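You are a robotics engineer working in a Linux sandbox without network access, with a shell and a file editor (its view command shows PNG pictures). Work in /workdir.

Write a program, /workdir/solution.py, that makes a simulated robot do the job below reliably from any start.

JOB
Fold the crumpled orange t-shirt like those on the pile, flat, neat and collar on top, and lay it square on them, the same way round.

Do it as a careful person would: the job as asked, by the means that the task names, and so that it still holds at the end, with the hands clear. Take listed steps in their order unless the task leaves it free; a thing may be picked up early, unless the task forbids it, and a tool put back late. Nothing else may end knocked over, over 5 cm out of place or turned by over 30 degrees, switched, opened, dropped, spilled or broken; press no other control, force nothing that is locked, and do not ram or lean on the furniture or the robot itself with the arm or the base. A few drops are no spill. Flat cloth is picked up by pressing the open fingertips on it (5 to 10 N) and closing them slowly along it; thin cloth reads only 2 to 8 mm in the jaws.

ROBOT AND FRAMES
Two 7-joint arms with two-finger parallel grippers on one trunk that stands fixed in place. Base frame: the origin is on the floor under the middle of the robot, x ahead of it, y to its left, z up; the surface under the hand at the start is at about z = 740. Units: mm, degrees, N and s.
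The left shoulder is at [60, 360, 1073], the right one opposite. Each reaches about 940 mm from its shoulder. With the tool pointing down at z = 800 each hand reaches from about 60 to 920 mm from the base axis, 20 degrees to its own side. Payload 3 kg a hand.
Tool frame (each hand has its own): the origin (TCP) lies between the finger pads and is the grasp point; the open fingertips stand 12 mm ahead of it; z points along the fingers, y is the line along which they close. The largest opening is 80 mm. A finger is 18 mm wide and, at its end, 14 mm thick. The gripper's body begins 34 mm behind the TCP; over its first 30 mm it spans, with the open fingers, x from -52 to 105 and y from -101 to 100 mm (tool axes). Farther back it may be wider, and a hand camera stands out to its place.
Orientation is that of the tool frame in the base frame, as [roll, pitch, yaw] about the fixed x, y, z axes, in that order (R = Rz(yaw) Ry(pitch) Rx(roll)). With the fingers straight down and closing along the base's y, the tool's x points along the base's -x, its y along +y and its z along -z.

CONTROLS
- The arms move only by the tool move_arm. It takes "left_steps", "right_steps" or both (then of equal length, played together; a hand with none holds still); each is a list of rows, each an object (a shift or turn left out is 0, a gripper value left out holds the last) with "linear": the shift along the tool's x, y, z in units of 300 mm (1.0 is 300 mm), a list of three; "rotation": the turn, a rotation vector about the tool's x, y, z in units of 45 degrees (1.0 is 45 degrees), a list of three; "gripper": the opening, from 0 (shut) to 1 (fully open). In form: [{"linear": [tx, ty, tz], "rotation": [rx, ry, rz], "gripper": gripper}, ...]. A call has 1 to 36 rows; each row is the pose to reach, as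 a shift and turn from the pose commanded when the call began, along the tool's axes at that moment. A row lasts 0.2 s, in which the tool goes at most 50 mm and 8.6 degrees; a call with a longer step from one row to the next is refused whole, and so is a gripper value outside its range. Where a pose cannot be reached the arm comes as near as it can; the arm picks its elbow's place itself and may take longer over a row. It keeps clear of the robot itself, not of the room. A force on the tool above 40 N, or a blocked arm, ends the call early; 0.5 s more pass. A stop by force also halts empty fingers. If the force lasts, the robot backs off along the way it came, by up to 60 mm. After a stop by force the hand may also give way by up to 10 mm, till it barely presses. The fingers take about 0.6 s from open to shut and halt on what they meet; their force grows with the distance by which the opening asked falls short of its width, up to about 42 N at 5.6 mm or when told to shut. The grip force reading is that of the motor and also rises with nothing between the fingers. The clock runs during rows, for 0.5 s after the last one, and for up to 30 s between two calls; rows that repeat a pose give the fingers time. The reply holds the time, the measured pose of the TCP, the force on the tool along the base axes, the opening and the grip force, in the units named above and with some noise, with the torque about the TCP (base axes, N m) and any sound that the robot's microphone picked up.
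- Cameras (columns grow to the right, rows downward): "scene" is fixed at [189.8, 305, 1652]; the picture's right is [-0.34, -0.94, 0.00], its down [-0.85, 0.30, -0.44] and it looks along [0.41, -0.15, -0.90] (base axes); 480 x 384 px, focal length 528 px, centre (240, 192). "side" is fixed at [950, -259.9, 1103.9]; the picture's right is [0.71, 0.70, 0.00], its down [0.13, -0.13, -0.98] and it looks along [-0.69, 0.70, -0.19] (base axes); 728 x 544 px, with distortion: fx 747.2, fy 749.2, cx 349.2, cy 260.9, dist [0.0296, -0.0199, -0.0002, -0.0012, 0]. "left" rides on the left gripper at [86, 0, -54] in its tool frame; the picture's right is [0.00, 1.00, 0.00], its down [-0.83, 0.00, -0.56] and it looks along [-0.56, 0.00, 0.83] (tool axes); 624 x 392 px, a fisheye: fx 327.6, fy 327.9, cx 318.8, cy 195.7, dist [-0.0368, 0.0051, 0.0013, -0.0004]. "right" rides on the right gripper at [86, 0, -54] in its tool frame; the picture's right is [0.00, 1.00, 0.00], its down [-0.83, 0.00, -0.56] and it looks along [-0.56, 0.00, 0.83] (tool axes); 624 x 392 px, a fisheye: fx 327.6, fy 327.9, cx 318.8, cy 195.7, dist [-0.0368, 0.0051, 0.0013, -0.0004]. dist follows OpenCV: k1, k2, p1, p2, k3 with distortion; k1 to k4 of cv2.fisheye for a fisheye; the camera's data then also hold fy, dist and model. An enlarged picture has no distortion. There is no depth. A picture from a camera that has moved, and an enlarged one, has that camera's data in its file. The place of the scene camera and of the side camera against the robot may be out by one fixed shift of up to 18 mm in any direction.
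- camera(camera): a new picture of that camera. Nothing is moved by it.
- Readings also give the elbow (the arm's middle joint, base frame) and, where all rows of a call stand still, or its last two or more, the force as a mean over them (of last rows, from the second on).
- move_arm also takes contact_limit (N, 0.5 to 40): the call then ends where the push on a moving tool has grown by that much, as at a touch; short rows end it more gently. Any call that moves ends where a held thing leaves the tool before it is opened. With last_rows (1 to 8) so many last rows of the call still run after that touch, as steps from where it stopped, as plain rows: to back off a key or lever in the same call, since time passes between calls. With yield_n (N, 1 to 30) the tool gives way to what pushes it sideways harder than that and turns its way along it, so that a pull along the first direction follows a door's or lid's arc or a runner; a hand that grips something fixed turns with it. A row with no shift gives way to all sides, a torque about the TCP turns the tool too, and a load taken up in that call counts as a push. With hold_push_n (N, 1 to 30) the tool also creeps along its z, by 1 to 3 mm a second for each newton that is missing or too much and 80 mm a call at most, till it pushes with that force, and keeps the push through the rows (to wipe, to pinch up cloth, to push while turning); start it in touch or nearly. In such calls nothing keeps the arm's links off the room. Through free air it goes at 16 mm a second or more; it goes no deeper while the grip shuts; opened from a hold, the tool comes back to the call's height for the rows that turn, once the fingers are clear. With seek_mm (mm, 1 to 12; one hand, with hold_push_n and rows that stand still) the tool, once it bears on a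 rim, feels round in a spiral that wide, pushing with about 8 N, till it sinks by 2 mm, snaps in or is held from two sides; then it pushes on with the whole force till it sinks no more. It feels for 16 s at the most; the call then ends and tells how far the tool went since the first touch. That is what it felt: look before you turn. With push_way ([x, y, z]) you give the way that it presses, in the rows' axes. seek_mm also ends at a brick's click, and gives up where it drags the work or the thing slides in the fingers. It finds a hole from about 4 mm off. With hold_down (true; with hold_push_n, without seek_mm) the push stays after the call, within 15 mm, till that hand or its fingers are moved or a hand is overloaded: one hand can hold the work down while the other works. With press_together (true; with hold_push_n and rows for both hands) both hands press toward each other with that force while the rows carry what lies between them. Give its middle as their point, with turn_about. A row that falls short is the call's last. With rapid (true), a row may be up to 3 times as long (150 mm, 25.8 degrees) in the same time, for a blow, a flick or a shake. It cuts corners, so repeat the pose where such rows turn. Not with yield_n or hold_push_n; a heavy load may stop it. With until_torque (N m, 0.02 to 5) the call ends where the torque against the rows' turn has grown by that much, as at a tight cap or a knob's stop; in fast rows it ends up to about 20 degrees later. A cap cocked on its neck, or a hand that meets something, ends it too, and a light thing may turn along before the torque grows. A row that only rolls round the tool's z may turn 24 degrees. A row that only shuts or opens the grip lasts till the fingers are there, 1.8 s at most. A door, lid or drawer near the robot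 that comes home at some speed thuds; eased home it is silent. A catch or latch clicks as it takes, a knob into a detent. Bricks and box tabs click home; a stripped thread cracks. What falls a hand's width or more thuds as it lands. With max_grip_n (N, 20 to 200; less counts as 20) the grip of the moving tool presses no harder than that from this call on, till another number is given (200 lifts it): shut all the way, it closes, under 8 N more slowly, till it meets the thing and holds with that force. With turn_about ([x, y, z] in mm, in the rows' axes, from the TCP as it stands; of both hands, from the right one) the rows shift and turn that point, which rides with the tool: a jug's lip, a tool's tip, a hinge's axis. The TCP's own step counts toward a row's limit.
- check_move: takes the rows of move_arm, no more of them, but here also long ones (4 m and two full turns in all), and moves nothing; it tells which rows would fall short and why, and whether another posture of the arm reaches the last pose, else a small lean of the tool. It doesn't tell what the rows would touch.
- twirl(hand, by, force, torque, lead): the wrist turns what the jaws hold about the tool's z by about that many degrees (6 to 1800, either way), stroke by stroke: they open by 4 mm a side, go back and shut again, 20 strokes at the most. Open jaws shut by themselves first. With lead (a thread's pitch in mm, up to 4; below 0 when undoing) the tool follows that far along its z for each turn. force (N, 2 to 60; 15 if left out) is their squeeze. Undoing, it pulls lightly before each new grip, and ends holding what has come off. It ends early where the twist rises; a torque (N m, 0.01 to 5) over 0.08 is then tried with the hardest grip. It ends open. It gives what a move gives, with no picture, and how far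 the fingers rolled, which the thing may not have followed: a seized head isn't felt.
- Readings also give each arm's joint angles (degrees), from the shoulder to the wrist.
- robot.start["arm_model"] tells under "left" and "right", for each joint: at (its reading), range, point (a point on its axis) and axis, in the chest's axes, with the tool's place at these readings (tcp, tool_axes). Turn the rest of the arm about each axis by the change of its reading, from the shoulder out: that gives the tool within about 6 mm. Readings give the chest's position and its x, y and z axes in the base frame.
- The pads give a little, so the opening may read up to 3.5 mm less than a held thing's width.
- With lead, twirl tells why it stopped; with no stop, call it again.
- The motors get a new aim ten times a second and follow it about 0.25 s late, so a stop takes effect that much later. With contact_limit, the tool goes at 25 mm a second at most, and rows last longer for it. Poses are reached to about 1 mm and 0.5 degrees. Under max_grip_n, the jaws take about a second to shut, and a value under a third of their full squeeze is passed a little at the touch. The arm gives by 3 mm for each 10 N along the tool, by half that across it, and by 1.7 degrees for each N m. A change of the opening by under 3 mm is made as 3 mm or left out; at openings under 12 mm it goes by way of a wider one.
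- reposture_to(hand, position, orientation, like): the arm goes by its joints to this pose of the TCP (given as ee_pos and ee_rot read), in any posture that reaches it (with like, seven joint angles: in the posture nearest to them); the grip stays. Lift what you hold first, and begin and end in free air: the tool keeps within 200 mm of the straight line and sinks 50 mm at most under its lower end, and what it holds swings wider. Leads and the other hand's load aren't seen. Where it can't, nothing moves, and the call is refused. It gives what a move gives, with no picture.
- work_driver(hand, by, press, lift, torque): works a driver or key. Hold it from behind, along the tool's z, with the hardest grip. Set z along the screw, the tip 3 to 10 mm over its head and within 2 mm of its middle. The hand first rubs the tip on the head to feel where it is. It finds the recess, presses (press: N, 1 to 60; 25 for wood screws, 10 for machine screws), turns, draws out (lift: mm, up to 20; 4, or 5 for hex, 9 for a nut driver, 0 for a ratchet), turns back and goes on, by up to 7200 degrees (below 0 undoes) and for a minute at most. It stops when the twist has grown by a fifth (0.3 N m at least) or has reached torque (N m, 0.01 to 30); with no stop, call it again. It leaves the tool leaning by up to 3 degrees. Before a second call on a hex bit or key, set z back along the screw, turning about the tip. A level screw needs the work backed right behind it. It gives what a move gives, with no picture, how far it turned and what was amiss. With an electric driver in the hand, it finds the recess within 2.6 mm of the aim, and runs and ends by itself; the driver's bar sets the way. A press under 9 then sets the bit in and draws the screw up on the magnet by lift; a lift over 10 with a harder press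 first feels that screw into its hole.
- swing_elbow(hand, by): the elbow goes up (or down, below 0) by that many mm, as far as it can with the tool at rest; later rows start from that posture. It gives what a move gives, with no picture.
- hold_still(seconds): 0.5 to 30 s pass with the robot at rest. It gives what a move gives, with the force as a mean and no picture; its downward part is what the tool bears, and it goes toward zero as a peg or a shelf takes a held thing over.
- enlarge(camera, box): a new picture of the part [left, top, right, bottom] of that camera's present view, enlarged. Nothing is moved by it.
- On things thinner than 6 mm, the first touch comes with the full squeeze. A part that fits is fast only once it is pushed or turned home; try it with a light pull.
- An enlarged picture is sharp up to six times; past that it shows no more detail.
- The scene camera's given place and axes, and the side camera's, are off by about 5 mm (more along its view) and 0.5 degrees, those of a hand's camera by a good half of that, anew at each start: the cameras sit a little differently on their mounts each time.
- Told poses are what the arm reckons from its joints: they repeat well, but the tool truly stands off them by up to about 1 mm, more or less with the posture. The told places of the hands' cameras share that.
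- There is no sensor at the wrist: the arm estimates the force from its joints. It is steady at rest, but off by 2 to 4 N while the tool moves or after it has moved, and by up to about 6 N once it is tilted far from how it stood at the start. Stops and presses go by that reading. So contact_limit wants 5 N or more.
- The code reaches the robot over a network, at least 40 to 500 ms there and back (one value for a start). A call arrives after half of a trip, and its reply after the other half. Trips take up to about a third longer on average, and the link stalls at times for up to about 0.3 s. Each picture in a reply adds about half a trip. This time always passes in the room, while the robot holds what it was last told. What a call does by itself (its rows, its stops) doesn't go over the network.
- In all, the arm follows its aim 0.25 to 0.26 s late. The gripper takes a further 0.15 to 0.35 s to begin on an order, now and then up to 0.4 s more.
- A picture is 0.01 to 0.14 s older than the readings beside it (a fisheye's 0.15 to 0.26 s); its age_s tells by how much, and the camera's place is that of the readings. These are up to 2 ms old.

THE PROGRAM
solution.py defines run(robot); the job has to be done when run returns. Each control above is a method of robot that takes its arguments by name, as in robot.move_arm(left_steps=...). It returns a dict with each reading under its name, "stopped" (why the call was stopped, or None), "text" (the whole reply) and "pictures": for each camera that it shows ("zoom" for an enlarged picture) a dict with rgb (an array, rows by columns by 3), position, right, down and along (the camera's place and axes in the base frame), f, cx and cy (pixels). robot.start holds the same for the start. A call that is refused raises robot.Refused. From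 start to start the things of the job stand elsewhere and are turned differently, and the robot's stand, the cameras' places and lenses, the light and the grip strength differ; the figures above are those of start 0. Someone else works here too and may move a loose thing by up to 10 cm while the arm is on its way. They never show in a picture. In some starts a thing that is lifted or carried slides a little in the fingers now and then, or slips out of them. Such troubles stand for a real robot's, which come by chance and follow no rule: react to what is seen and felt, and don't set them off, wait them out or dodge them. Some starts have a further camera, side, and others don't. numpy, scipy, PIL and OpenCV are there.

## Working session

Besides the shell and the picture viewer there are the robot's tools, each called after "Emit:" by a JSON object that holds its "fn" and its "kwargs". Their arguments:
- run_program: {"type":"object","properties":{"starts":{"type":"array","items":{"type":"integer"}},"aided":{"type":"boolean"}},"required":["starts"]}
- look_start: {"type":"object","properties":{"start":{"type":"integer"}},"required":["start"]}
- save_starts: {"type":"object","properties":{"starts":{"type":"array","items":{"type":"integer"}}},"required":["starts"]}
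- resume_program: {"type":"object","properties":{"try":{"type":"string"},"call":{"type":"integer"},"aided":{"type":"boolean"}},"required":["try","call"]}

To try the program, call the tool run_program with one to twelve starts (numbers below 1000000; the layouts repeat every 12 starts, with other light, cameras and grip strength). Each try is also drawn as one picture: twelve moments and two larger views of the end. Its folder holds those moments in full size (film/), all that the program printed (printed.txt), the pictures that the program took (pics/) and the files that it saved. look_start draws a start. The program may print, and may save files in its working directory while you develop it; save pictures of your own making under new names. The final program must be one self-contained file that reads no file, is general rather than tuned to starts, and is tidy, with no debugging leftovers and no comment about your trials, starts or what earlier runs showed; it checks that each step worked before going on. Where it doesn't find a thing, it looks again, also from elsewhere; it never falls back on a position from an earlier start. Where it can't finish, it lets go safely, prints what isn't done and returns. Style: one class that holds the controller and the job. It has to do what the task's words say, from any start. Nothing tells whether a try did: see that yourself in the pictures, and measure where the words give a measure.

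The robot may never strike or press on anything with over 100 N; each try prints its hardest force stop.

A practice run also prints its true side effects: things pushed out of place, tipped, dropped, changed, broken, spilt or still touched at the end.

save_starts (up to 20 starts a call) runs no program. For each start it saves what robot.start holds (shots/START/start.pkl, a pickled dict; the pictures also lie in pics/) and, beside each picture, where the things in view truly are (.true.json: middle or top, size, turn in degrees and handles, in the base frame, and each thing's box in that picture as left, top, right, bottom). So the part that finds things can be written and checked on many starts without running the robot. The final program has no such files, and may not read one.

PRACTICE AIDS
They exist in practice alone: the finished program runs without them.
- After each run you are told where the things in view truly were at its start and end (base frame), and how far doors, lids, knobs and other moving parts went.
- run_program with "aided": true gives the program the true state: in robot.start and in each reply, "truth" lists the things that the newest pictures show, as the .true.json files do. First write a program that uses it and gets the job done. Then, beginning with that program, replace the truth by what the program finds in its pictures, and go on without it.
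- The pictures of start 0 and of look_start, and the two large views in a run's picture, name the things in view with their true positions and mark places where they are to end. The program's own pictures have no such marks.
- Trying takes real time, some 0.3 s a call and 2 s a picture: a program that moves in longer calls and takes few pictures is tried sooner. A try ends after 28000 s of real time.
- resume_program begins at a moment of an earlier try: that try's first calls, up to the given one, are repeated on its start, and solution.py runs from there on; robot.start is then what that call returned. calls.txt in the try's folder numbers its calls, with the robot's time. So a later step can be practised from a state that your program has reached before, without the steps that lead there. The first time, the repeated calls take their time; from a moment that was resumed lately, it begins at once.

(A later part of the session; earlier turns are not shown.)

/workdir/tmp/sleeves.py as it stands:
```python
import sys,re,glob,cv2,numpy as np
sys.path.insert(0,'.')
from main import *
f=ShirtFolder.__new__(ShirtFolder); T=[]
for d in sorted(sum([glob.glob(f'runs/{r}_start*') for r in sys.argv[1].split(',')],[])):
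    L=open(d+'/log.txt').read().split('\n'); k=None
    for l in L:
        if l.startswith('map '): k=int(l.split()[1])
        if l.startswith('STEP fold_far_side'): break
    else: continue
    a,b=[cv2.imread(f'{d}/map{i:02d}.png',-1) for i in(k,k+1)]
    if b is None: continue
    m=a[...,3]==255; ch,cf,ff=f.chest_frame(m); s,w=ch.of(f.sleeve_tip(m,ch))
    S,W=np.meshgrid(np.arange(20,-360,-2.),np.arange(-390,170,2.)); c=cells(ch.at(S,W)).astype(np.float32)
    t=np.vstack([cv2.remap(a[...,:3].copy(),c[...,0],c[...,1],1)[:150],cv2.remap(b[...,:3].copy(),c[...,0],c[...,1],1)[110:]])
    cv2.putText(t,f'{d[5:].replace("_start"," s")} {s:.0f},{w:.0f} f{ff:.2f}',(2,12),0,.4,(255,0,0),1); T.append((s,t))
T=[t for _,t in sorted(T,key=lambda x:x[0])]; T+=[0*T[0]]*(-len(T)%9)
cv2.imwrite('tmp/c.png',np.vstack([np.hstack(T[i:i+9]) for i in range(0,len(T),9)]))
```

```bash
cd /workdir; python tmp/endtab.py 042 48,49,50,51,52,54,56,57,58,59 2>&1 | cut -c1-260 | head -70
```

```text
== s 48
  packet [455.4  64.7] 86.5 347.0 285.9 1.6
  corners [ 317. -115.] [321. 114.]
   grip [10.9, 8.7] ['l[569,291,761]', 'r[348,328,761]']
   held [9.8, 8.1]
   inspect [-82.4  -7.2] 3.2 [177.5 208.4 155.6 138.8]  hem [[84, 77], [70, -31]] cor [[89, -124], [93, 122], [-209, 149], [-201, -135]] neck [74, 7] 821.0
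   grip [2.7, 8.7] ['l[530,17,802]', 'r[539,-202,800]']
   held [2.6, 4.7]
   inspect [ 17.4 -10.1] 4.7 [179.6 180.1 156.3 139.1]  hem [[96, 84], [79, -30]] cor [[156, -131], [147, 133], [-165, 143], [-155, -134]] neck [152, 5] 830.0
   inspect [ 15.  -10.3] 3.2 [181.4 180.5 159.5 141.6]  hem [[97, 85], [79, -30]] cor [[161, -126], [147, 132], [-165, 146], [-165, -121]] neck [151, 4] 821.0
== s 49
  packet [509.6  28. ] 89.4 351.0 286.2 2.0
  corners [ 324. -112.] [325. 115.]
   grip [10.7, 9.4] ['l[621,269,760]', 'r[394,291,760]']
   held [9.9, 8.7]
   inspect [-87.1  -8.3] -6.0 [176. 218. 155. 145.]  hem [[95, 85], [71, -42]] cor [[95, 139], [-201, 153], [-222, -131], [85, -132]] neck [63, -14] 843.0
   grip [4.2, 3.1] ['l[592,-178,801]', 'r[581,-397,802]']
   held [4.2, 2.7]
   inspect [19.  -8.5] -3.0 [188. 180. 159. 145.]  hem [[106, 85], [82, -46]] cor [[145, -129], [152, 129], [-151, 153], [-176, -122]] neck [164, -6] 827.0
   inspect [17.9 -8.4] -4.5 [186. 182. 159. 145.]  hem [[106, 85], [82, -46]] cor [[158, -118], [151, 131], [-154, 152], [-177, -127]] neck [165, -6] 814.0
== s 50
  packet [508.   21.5] 87.7 342.0 289.4 2.4
  corners [ 316. -115.] [320. 117.]
   grip [10.1, 8.3] ['l[625,254,758]', 'r[399,285,761]']
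   held [9.0, 7.9]
   inspect [-88.5 -12. ] -5.0 [178.1 215.4 154.8 144.5]  hem [[95, 76], [79, -53]] cor [[87, -130], [98, 125], [-210, 152], [-212, -134]] neck [67, -20] 838.0
   grip [2.2, 3.2] ['l[588,-179,801]', 'r[582,-397,802]']
   held [2.2, 3.2]
   inspect [15.4 -7.5] -2.0 [186.  183.4 155.2 144.7]  hem [[99, 78], [88, -54]] cor [[143, 137], [-176, 154], [-176, -128], [153, -111]] neck [141, -24] 818.0
   inspect [13.  -9.3] -0.5 [183.9 185.6 156.7 144.7]  hem [[103, 78], [88, -54]] cor [[145, 138], [-177, 155], [-178, -126], [147, -116]] neck [141, -24] 814.0
== s 51
  packet [562.2  -3.2] 87.4 337.0 277.8 3.4
  corners [ 313. -113.] [315. 115.]
   grip [8.8, 11.2] ['l[682,220,758]', 'r[455,257,760]']
   held [8.2, 10.0]
   inspect [-108.3    6.6] 1.5 [175. 213. 162. 136.]  hem [[89, 56], [48, -50]] cor [[90, 129], [-203, 154], [-213, -134], [82, -136]] neck [40, -14] 829.0
   grip [2.2, 7.0] ['l[656,-56,802]', 'r[658,-275,801]']
   held [2.2, 2.8]
   inspect [14.3  4.2] -1.5 [177. 181. 162. 138.]  hem [[95, 55], [77, -25]] cor [[136, 130], [-164, 154], [-172, -132], [155, -129]] neck [140, -4] 822.0
   inspect [11.6  4.6] -1.5 [177. 181. 162. 140.]  hem [[96, 55], [77, -25]] cor [[135, 133], [-169, 153], [-177, -130], [155, -129]] neck [140, -4] 811.0
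== s 52
  packet [559.8  -4. ] 90.4 349.0 279.2 3.4
  corners [ 320. -113.] [325. 116.]
   grip [9.9, 9.5] ['l[668,232,758]', 'r[450,252,760]']
   held [9.1, 9.1]
   inspect [-87.8   2.5] -1.9 [175.8 206.5 150.  136.2]  hem [[81, 48], [70, -23]] cor [[86, -125], [85, 138], [-199, 140], [-206, -133]] neck [69, -10] 833.0
   grip [2.3, 2.7] ['l[676,-62,800]', 'r[680,-281,801]']
   held [2.3, 2.7]
   inspect [13.7  4.4] -1.9 [177.8 178.  151.9 135. ]  hem [[87, 48], [77, -22]] cor [[157, -119], [154, 118], [-171, 141], [-163, -129]] neck [143, -21] 819.0
   inspect [13.3  4.9] -3.4 [177.8 178.8 153.7 136.8]  hem [[87, 48], [77, -23]] cor [[156, -120], [160, 112], [-172, 142], [-168, -126]] neck [143, -21] 811.0
== s 54
  packet [560.   15.3] 90.2 345.0 271.4 7.2
  corners [ 323. -119.] [315. 108.]
   grip [10.4, 7.8] ['l[666,256,762]', 'r[441,263,759]']
   held [9.6, 7.4]
   inspect [-105.9    8.1] -3.6 [178.1 217.4 155.2 136.1]  hem [[84, 54], [69, -50]] cor [[78, -115], [88, 124], [-201, 139], [-223, -115]] neck [61, 4] 816.0
   grip [1.1, 2.2] ['l[651,-62,804]', 'r[657,-281,800]']
   held [2.6, 2.2]
   inspect [16.2  6.7] -2.1 [181.6 177.7 148.8 136.1]  hem [[85, 53], [72, -48]] cor [[141, -129], [114, 141], [-165, 142], [-173, -115]] neck [125, 7] 824.0
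   inspect [11.   4.2] -3.6 [180.1 181.5 151.1 136.2]  hem [[85, 53], [72, -48]] cor [[143, -124], [122, 134], [-170, 141], [-181, -110]] neck [125, 9] 819.0
== s 56
  packet [547.5  -6.9] 87.7 346.0 280.3 8.8
  corners [ 322. -112.] [321. 108.]
   grip [9.6, 7.0] ['l[663,221,758]', 'r[444,250,760]']
   held [8.8, 6.8]
   inspect [-100.4    0.2] 1.5 [175. 215. 160. 138.]  hem [[87, 92], [72, -35]] cor [[82, -112], [87, 133], [-212, 143], [-219, -119]] neck [68, 9] 823.0
   grip [4.0, 2.4] ['l[664,-55,801]', 'r[668,-273,801]']
   held [3.8, 2.4]
   inspect [18.8 -0.6] -3.0 [175. 183. 162. 138.]  hem [[96, 95], [81, -34]] cor [[141, -121], [150, 140], [-168, 142], [-165, -122]] neck [145, 8] 827.0
   inspect [16.8  2.9] 0.0 [175. 185. 164. 136.]  hem [[97, 95], [82, -34]] cor [[141, -122], [156, 134], [-170, 142], [-173, -123]] neck [150, 9] 814.0
```

```bash
cd /workdir; diff tmp/main_v10.py main.py | cut -c1-220 | head -150; ls runs | tail -40 | tr '\n' ' '
```

```text
25c25
< HALF_WIDTH, LENGTH, SLEEVE = 240.0, 670.0, 125.0
---
> HALF_WIDTH, LENGTH, SLEEVE, HEAP = 240.0, 670.0, 125.0, 50.0
33c33,35
< HEM_BITE, PACKET_BITE, INSET = 40.0, 63.0, 30.0
---
> HEM_BITE, PACKET_BITE, INSET = 40.0, 70.0, 30.0
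> HEM_SHORT = {"left": 10.0, "right": 3.0}
> SKIM = 1.5
37c39
< LANDING, PRINT_AT, PRINT_TO_GRIP = 12.0, 18.0, 128.0
---
> LANDING, PRINT_AT, PRINT_TO_GRIP = 2.0, 18.0, 128.0
40d41
< PUSH_RISE, PUSH_SPEED = 3.0, 10.0
139c140
<         self.holding, self.hold_failed, self.untouched = set(), False, True
---
>         self.holding, self.hold_failed, self.shoulder_missed, self.untouched = set(), False, False, True
194a196,203
>     def in_reach(self, hand, pose):
>         """The seated pose, if need be a little nearer to the arm."""
>         for nearer in range(0, 45, 4):
>             seated = self.seated(hand, pose - [*nearer * unit(heading(pose[:3] - SHOULDER[hand])), 0, 0, 0, 0])
>             if seated is not None:
>                 return seated
>         raise Setback("the shirt lies out of reach")
> 
329,331c338
<         poses = {hand: self.seated(hand, pose) for hand, pose in poses.items()}
<         if any(pose is None for pose in poses.values()):
<             raise Setback("the shirt lies out of reach")
---
>         poses = {hand: self.in_reach(hand, pose) for hand, pose in poses.items()}
334c341
<             self.check_in_place(hand, pose)
---
>             self.check_in_place(hand, pose, thickness)
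348,349c355,356
<             sink = 0.0 if scooping and self.gap(hand) < 0.8 else 0.3 * force
<             rows[hand] = raised(self.dipped(hand) if scooping else self.aim[hand], self.state[hand + "_ee_pos"][2] - sink - self.aim[hand][2])
---
>             sink = 0.0 if self.gap(hand) < 0.8 else 0.3 * force
>             rows[hand] = raised(self.skimming(hand, opening) if scooping else self.aim[hand], self.state[hand + "_ee_pos"][2] - sink - self.aim[hand][2])
358,363c365,373
<     def dipped(self, hand):
<         """The hand's pose, tilted about the inner finger, which bears on the cloth, till the outer one is just above the table."""
<         opening = self.state[hand + "_opening"]
<         dip = np.clip((self.gap(hand) - 1.7) / (opening + 14), -0.03, 0.0022 * opening)
<         self.note("dip", hand, self.gap(hand))
<         return self.aim[hand] + [0, 0, -dip * opening / 2, 0, *np.degrees(dip) * self.closing(hand)]
---
>     def skimming(self, hand, opening):
>         """The hand's pose for that opening, tilted so that the inner finger bears on the cloth and the outer one skims the table."""
>         now, gap = self.state[hand + "_opening"], self.gap(hand)
>         tilt = np.radians(self.measured(hand, self.aim[hand][3])[4:] @ self.closing(hand))
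>         # The cloth under the inner finger gives as the fingers close.
>         step = ((now + 14) * tilt + gap - SKIM) * (opening + 100) / (now + 100)
>         due = np.clip(step / (opening + 14), -0.03, 0.24)
>         up = SKIM - gap + (opening / 2 + 14) * due - (now / 2 + 14) * tilt
>         return self.aim[hand] + [0, 0, max(up, -3.5), 0, *np.degrees(due - tilt) * self.closing(hand)]
372,374c382,393
<         openings = np.linspace(wide, narrow, int((wide - narrow) / 8 + 1.5))
<         shifts = np.linspace(0, sweep * (wide - max(narrow, 8)) / 2, len(openings))
<         self.play({hand: [self.shifted(hand, shift * self.closing(hand)) for shift in shifts] for hand in hands}, [*openings[1:], narrow], jolts=1)
---
>         openings = np.linspace(wide, max(narrow, 8), int((wide - narrow) / 5 + 1.5))
>         for hand in hands:
>             self.note("dip", hand, self.gap(hand))
>         rows = {hand: [(self.skimming(hand, opening) if sweep > 0 else self.aim[hand]) + [*sweep * (wide - opening) / 2 * self.closing(hand), 0, 0, 0, 0]
>                        for opening in openings] for hand in hands}
>         self.play(rows, [*openings[1:], narrow], jolts=1)
> 
>     def shove(self, hand, way):
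>         """With the inner finger raised, push the edge of the cloth that far in, for a deeper bite."""
>         closing, start = self.closing(hand), self.aim[hand]
>         rocked, farther = np.array([0, 0, 7.2, 0, *7 * closing]), np.array([*way * closing, 0, 0, 0, 0])
>         self.carry({hand: [start + rocked / 2, start + rocked, start + rocked + farther, start + rocked / 2 + farther, start + farther]}, 6)
376c395
<     def pinch(self, grips, opening=PINCH, thickness=12.0, force=9.0, least=1.0, sweep=0.0):
---
>     def pinch(self, grips, opening=PINCH, thickness=12.0, force=9.0, least=1.0, sweep=0.0, shove=0.0):
379a399,400
>             if shove and "left" in grips:
>                 self.shove("left", shove)
381c402
<                 for wide, narrow in ((1, 0.72), (0.72, 0.45)):
---
>                 for wide, narrow in ((1, 0.72), (0.72, 0.45), (0.45, 0)):
383,384d403
<                     self.play({hand: [self.dipped(hand)] for hand in grips})
<                 self.gather(grips, narrow * opening, 0, sweep)
461,462c480,482
<     def check_in_place(self, hand, pose):
<         if self.orange_share(hand, pose, 50, pose[2] - TABLE_Z - FINGERTIP + 6, self.cloth) > 0.35:
---
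>     def check_in_place(self, hand, pose, thickness):
>         # A tall heap shows another outline from close by.
>         if self.orange_share(hand, pose, 50, pose[2] - TABLE_Z - FINGERTIP + 6, self.cloth) > (0.6 if thickness >= HEAP else 0.35):
697c717
<         self.pinch(dict([next((grip for grip in grips if self.seated(*grip) is not None), grips[0])]), 40, 50, 7)
---
>         self.pinch(dict([next((grip for grip in grips if self.seated(*grip) is not None), grips[0])]), 40, HEAP, 7)
716c736
<         self.pinch({"left": self.tip_grip("left", mask, outline[np.argmax(outline @ (spot - self.aim[hand][:2]))], 28)}, PINCH, 50, 7)
---
>         self.pinch({"left": self.tip_grip("left", mask, outline[np.argmax(outline @ (spot - self.aim[hand][:2]))], 28)}, PINCH, HEAP, 7)
857c877,878
<         bites = {"left": 38, "right": 30}
---
>         due = {"left": chest.at(-174, at_chest), "right": edges["right"]}
>         depths = {"left": 16, "right": 8}
861c882
<         self.pinch({hand: place(edges[hand] + (bites[hand] - PINCH / 2) * crease.axes[1], 0, crease.angle + turn)
---
>         self.pinch({hand: place(edges[hand] + depths[hand] * crease.axes[1], 0, crease.angle + turn)
865,866c886,887
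<             s, w = crease.of(edges[hand]) - [0, pleats[hand]]
<             ways[hand] = np.array(self.arc(place(crease.at(s, 0), 0, 0), crease.axes[1], -w - bites[hand] - 2, 13))
---
>             flap = pleats[hand] - crease.of(self.aim[hand][:2])[1] - PINCH / 2 - 2
>             ways[hand] = np.array(self.arc(place(crease.at(crease.of(due[hand])[0], 0), 0, 0), crease.axes[1], flap, 13))
934c955
<         self.carry({hand: [self.abreast(frame, hand, s - HEM_BITE - short, 1.04 * hem[hand][1] + aside, height) - [0, 0, 0, askew[hand], 0, 0]
---
>         self.carry({hand: [self.abreast(frame, hand, s - HEM_BITE - HEM_SHORT[hand] - short, 1.04 * hem[hand][1] + aside, height) - [0, 0, 0, askew[hand], 0, 0]
950a972,974
>         if self.pile_home is None:
>             self.check_in_place("right", pose(15, 9, 0), PILE_HEIGHT)
>             self.pile_home = self.pile.origin
952c976
<         self.move({"right": [pose(abs(aside), height + PUSH_RISE, lean)]}, PUSH_SPEED, ease=3)
---
>         self.move({"right": [pose(abs(aside), height + 3, lean)]}, 10, ease=3)
976,977d999
<         if self.pile_home is None:
<             self.pile_home = self.pile.origin
988c1010,1013
<         self.pinch({hand: self.abreast(frame, hand, s - PACKET_BITE / 2 + 5, w, 0, -4) for hand, (s, w) in corners.items()}, PACKET_BITE + 10, 36, 6, 3.0, 0.5)
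---
>         grips = {hand: self.abreast(frame, hand, s - PACKET_BITE / 2 + 5, w, 0, -4) for hand, (s, w) in corners.items()}
>         # The far shoulder is thin and may lie back under the hem: the left hand aims at its rolled corner and bites deeper.
>         grips["left"][3] -= 14
>         self.pinch(grips, PACKET_BITE + 10, thickness=36, force=6, least=3.0, sweep=1.0, shove=30 if self.shoulder_missed else 14)
994c1019
<         rising = {hand: self.abreast(frame, hand, hang - 5, w, 50) + askew[hand] for hand, w in ws.items()}
---
>         rising = {hand: self.abreast(frame, hand, frame.of(grips[hand][:2])[0] - 4, w, 50) + askew[hand] for hand, w in ws.items()}
997,999c1022,1025
036_start0 036_start1 036_start10 036_start11 036_start2 036_start3 036_start4 036_start5 036_start6 036_start7 036_start8 036_start9 037_start10 037_start11 037_start12 037_start13 037_start14 037_start16 037_start18 037_start19 037_start20 037_start21 037_start3 037_start5 038_start20 039_start20 040_start20 041_start20 042_start48 042_start49 042_start50 042_start51 042_start52 042_start53 042_start54 042_start55 042_start56 042_start57 042_start58 042_start59 
```

```bash
cd /workdir; python tmp/final.py 042 48,49,50,51,52,54,56,57,58,59 4 1.2 >/dev/null 2>&1; cp tmp/c.png tmp/c42.png; python tmp/final.py 037 3,5,10,11,12,13,14,16,18,19,20,21 4 1.2 > /dev/null 2>&1; cp tmp/c.png tmp/c37.png; cat tmp/final.py; cat tmp/dev.py
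```

```text
# final.py RUN starts [ncols] : maps taken by inspect (pile views) + packet map before, one row per start
import sys,re,cv2,numpy as np
sys.path.insert(0,'.')
from main import cells
run=sys.argv[1]; starts=sys.argv[2].split(','); N=int(sys.argv[3]) if len(sys.argv)>3 else 4; Z=float(sys.argv[4]) if len(sys.argv)>4 else 1.5
R=125
def tile(d,k,lab,rot=False):
    m=cv2.imread(f'{d}/map{k:02d}.png',-1); ys,xs=np.nonzero(m[...,3]==255); cy,cx=(ys.min()+ys.max())//2,(xs.min()+xs.max())//2
    p=np.pad(m[...,:3],((R,R),(R,R),(0,0)))[cy:cy+2*R,cx:cx+2*R]
    if rot: p=np.ascontiguousarray(np.rot90(p,-1))
    p=cv2.resize(p[:,25:-25],None,fx=Z,fy=Z,interpolation=cv2.INTER_CUBIC); cv2.putText(p,lab,(3,14),0,.5,(255,0,0),1); return p
cols=[]
for s in starts:
    d=f'runs/{run}_start{s}'; L=open(d+'/log.txt').read().split('\n'); k=0; ins=[]; pk=None
    for l in L:
        if l.startswith('map'): k=int(l.split()[1]); z=l.split()[5] if len(l.split())>5 else ''
        if l.startswith('inspect'): ins.append((k,z))
        if l.startswith('STEP lay_on'): pk=k
    T=([tile(d,pk,f's{s} m{pk}',True)] if pk else [])+[tile(d,k,f's{s} m{k} {z}') for k,z in ins]
    T=T[:N-1]+T[-1:] if len(T)>N else T
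    T+=[np.zeros((int(2*R*Z),int((2*R-50)*Z),3),np.uint8)]*(N-len(T)); cols.append(np.vstack(T))
cv2.imwrite('tmp/c.png',np.hstack(cols))


import time as _time, sys as _sys
class _Stop(Exception): pass
class _Count:
    def __init__(self, robot): self._r = robot; self.n = 0; self.shirt = None; self.pile = {}
    def __getattr__(self, k):
        v = getattr(self._r, k)
        if k in ("move_arm", "camera", "enlarge", "hold_still", "check_move", "reposture_to", "swing_elbow"):
            def f(**kw):
                self.n += 1
                r = v(**kw)
                if k == "camera":
                    t = r.get("truth")
                    for x in (t.get("things") if isinstance(t, dict) else t) or []:
                        if x["name"] == "orange t-shirt": self.shirt = x
                        else: self.pile[x["centre"][2] > 760] = (x["centre"][:2], x["yaw"])
                if k != "camera":
                    with open("full.txt", "a") as f: print(f"--- #{self.n} {k}", {a: (len(b) if a.endswith("steps") else b) for a, b in kw.items()}, "\n" + r["text"], file=f)
                return r
            return f
        return v

class Dev(ShirtFolder):
    t0 = _time.time(); k = 0; sn = {}
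    def note(self, tag, *what):
        r = self.state
        np.set_printoptions(precision=1, suppress=True, legacy="1.25")
        with open("log.txt", "a") as f:
            if tag == "move":
                tail = [t for t in r["text"].split("chest axes")[1].split("\n")[1:] if t and "so far" not in t and "as much as was asked" not in t]
                tail += [t.replace("out of reach, approached as far as the arm can", "SHORT") for t in r["text"].split("\n") if "out of reach" in t]
                print(f"  #{self.robot.n} t={r['time']} ({_time.time()-self.t0:.0f})", *[f"{s[0]}{np.round(r[s+'_ee_pos'],0).astype(int).tolist()} F{np.round(r[s+'_contact_force']).astype(int).tolist()} o{r[s+'_opening']} j{np.round(r[s+'_joint angles'])[[2,3,5,6]].astype(int).tolist()}".replace(", ", ",") for s in HANDS], *(["!!", tail] if tail else []), file=f)
            elif tag == "snap":
                c = "side" if "side" in self.robot.start["pictures"] else "scene"; Dev.sn[Dev.k] = Dev.sn.get(Dev.k, 0) + 1
                cv2.imwrite(f"snap{Dev.k:02d}_{Dev.sn[Dev.k]}.png", self.robot.camera(camera=c)["pictures"][c]["rgb"][:, :, ::-1])
            elif tag == "hands":
                Dev.sn[-Dev.k] = Dev.sn.get(-Dev.k, 0) + 1; cv2.imwrite(f"hands{Dev.k:02d}_{Dev.sn[-Dev.k]}.png", np.hstack([self.robot.camera(camera=h)["pictures"][h]["rgb"][:, :, ::-1] for h in HANDS]))
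            elif tag == "map":
                Dev.k += 1
                cv2.imwrite(f"map{Dev.k:02d}.png", np.dstack([what[0][:, :, ::-1], 254 + what[1]]).astype(np.uint8))
                x = self.robot.shirt
                print(f"map {Dev.k} after call {self.robot.n}", *([x["top_z"], "own", np.int32(x["own_corners"]).tolist(), "neck", x["neck"], "cor", np.int32(x["corners"]).tolist(), self.robot.pile] if x else []), file=f)
            elif tag == "STEP" and what[0] == STOP_AT:
                raise _Stop()
            elif tag == "pat":
                self.robot.camera(camera="left"); print("pat", *what, self.robot.shirt and self.robot.shirt["top_z"], file=f)
            elif tag == "print":
                print("truth", self.robot.shirt and self.robot.shirt["centre"], file=f)
            elif tag == "end":
                for pose in (place(self.pile.at(0, 330), 110, -90, (0, -30)),):
                    self.travel({"right": raised(pose, 200)}, 80); self.move({"right": [pose]})
                    cv2.imwrite(what[0] if what else "end_side.png", self.robot.camera(camera="right")["pictures"]["right"]["rgb"][:, :, ::-1])
                    self.move({"right": [raised(pose, 200)]})
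            else:
                print(tag, *[round(w, 1) if isinstance(w, float) else w for w in what], file=f)

    def carry(self, ways, *a, **k):
        global DROP
        ShirtFolder.carry(self, ways, *a, **k)
        if DROP and _sys._getframe(1).f_code.co_name == DROP[0]:
            hands, DROP = DROP[1], None
            self.note("TEST DROP", hands)
            self.play({h: [self.aim[h]] * 3 for h in hands}, 40.0)
            self.play({h: [self.aim[h]] for h in hands}, 0.0)

def which_start(robot):
    p = np.array(robot.start["pictures"]["scene"]["position"])
    k = min(KEYS, key=lambda k: np.linalg.norm(p - KEYS[k]))
    return k if np.linalg.norm(p - KEYS[k]) < 0.3 else None

def run(robot):
    v = VARIANTS.get(which_start(robot), {}) if "scene" in robot.start["pictures"] else {}
    globals().update(v)
    f = Dev(_Count(robot)); f.note("variant", v)
    try:
        f.run()
    except _Stop: pass

KEYS = {0: [189.8, 305.0, 1652.0], 1: [279.4, -148.9, 1673.0], 2: [238.5, 26.8, 1648.8], 3: [749.1, -46.3, 1616.7], 4: [425.0, -43.8, 1704.7], 5: [634.1, -5.1, 1641.8], 6: [822.7, -96.6, 1614.4], 7: [231.3, 169.4, 1648.5], 8: [797.5, 203.6, 1639.9], 9: [203.2, -99.7, 1630.9], 10: [298.8, 242.2, 1640.9], 11: [198.1, -272.2, 1630.0], 12: [277.5, 145.9, 1612.4], 13: [547.9, -122.7, 1687.2], 14: [612.8, -87.8, 1595.1], 15: [730.0, -75.6, 1569.9], 16: [323.0, -143.4, 1627.4], 17: [613.2, -101.6, 1604.0], 18: [321.0, 69.0, 1599.9], 19: [467.2, -0.5, 1659.9], 22: [223.1,176.8,1632.3], 24: [490.8,287.1,1631.5], 34: [570.1,291.5,1631.1], 36: [539.3,304.8,1586.7]}
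MOST_SECONDS = 560
STOP_AT = DROP = None
VARIANTS = {}
```

View /workdir/tmp/c42.png

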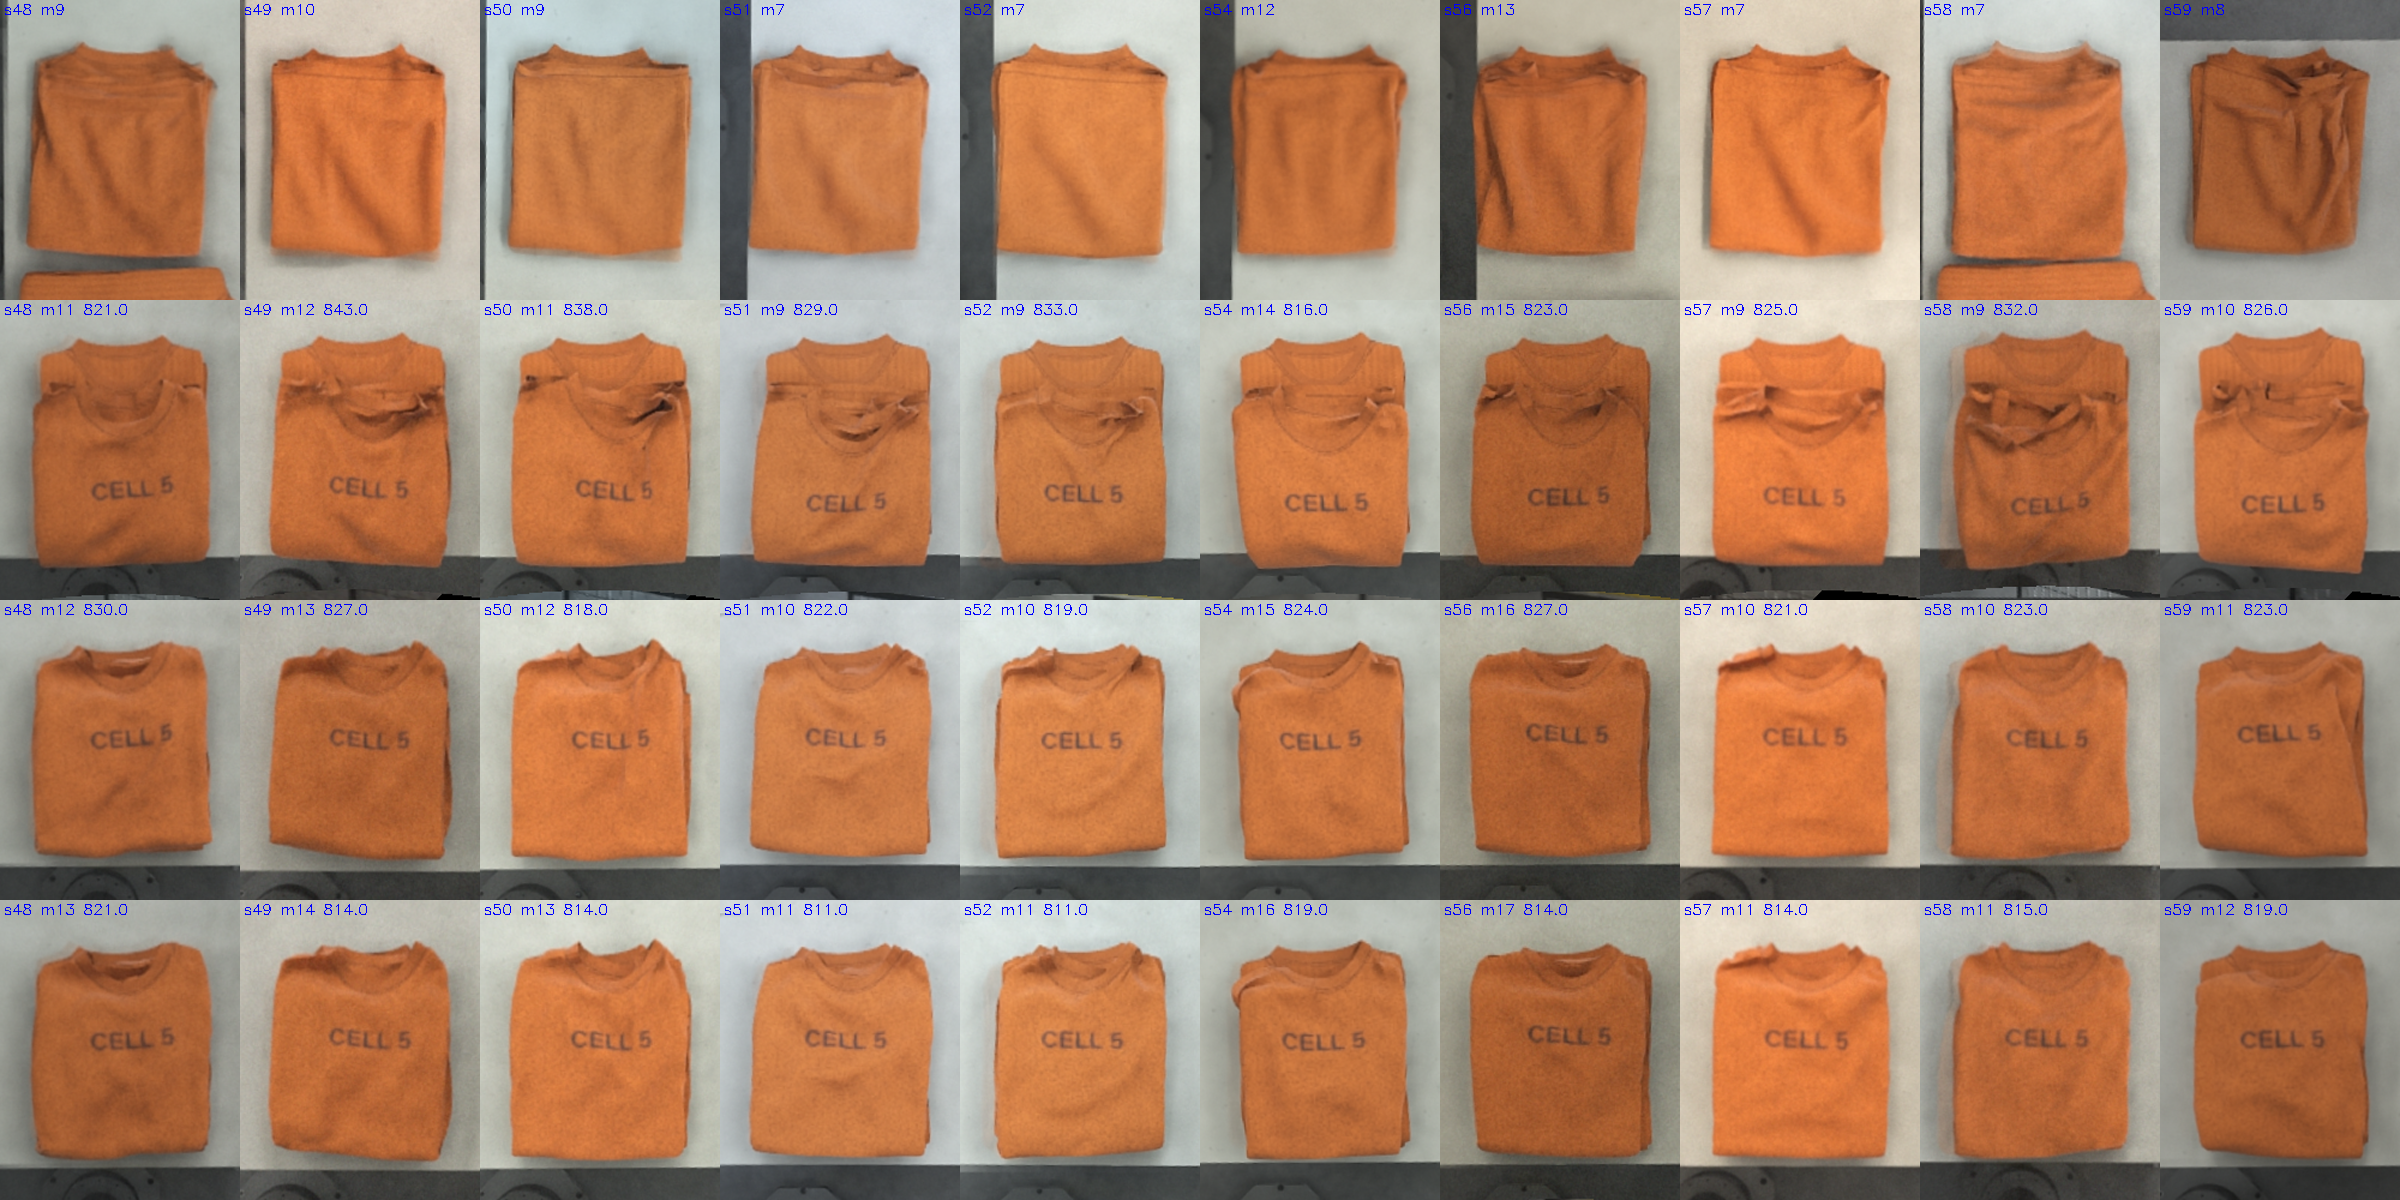

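View /workdir/tmp/c37.png

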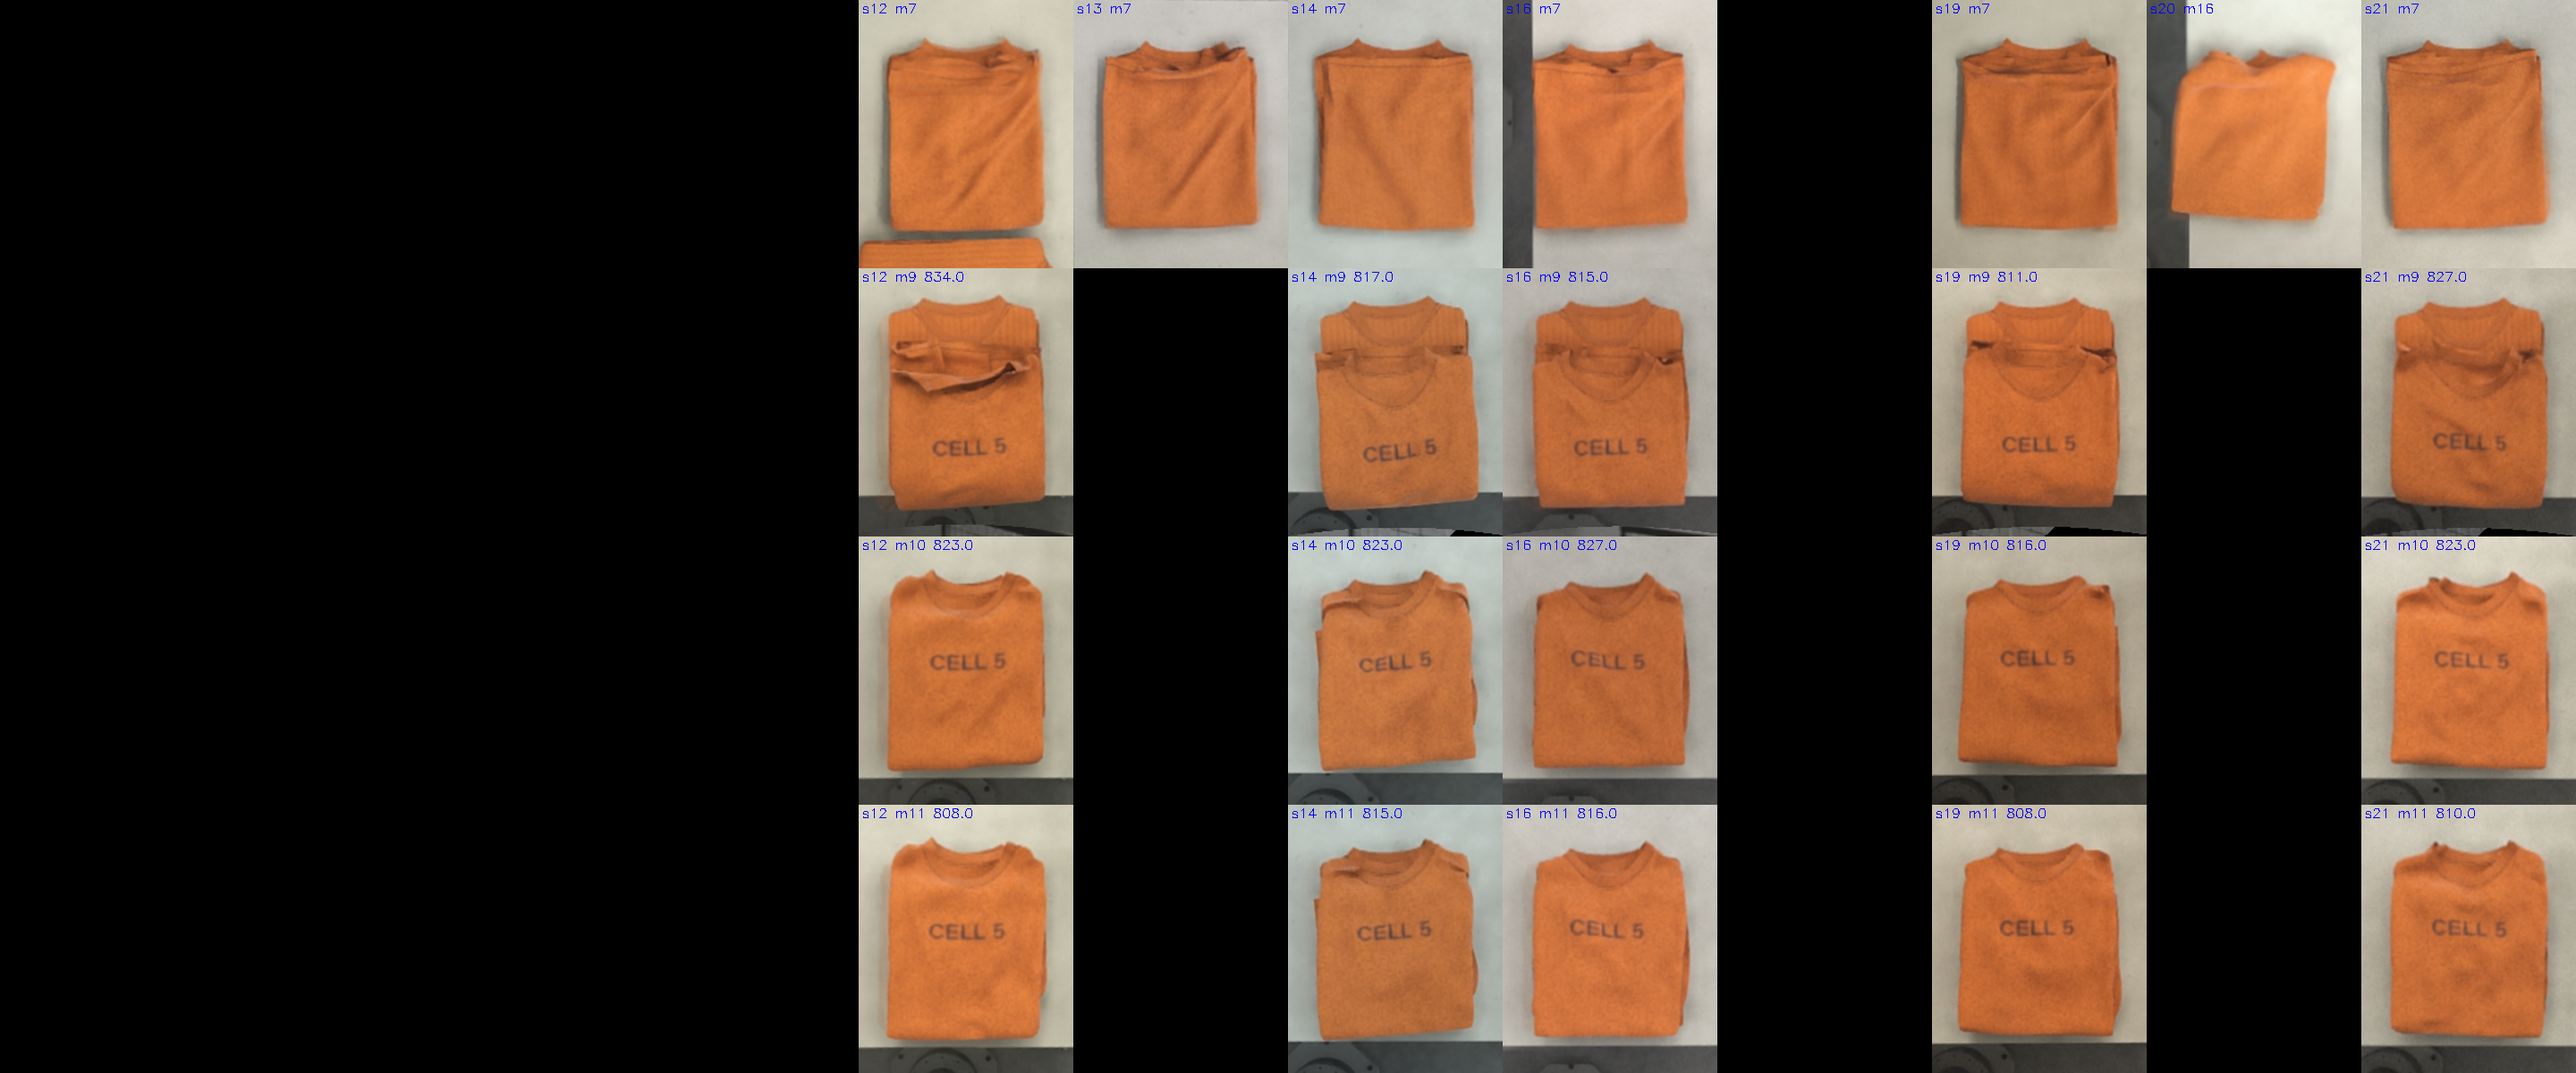

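```bash
cd /workdir; python tmp/sleeves.py 042 | tail -30 | cut -c1-200; grep -n "recheck" runs/042_start55/log.txt | head; 
```

```text
192:recheck [3.2 0. ] -3.4 282.0
```

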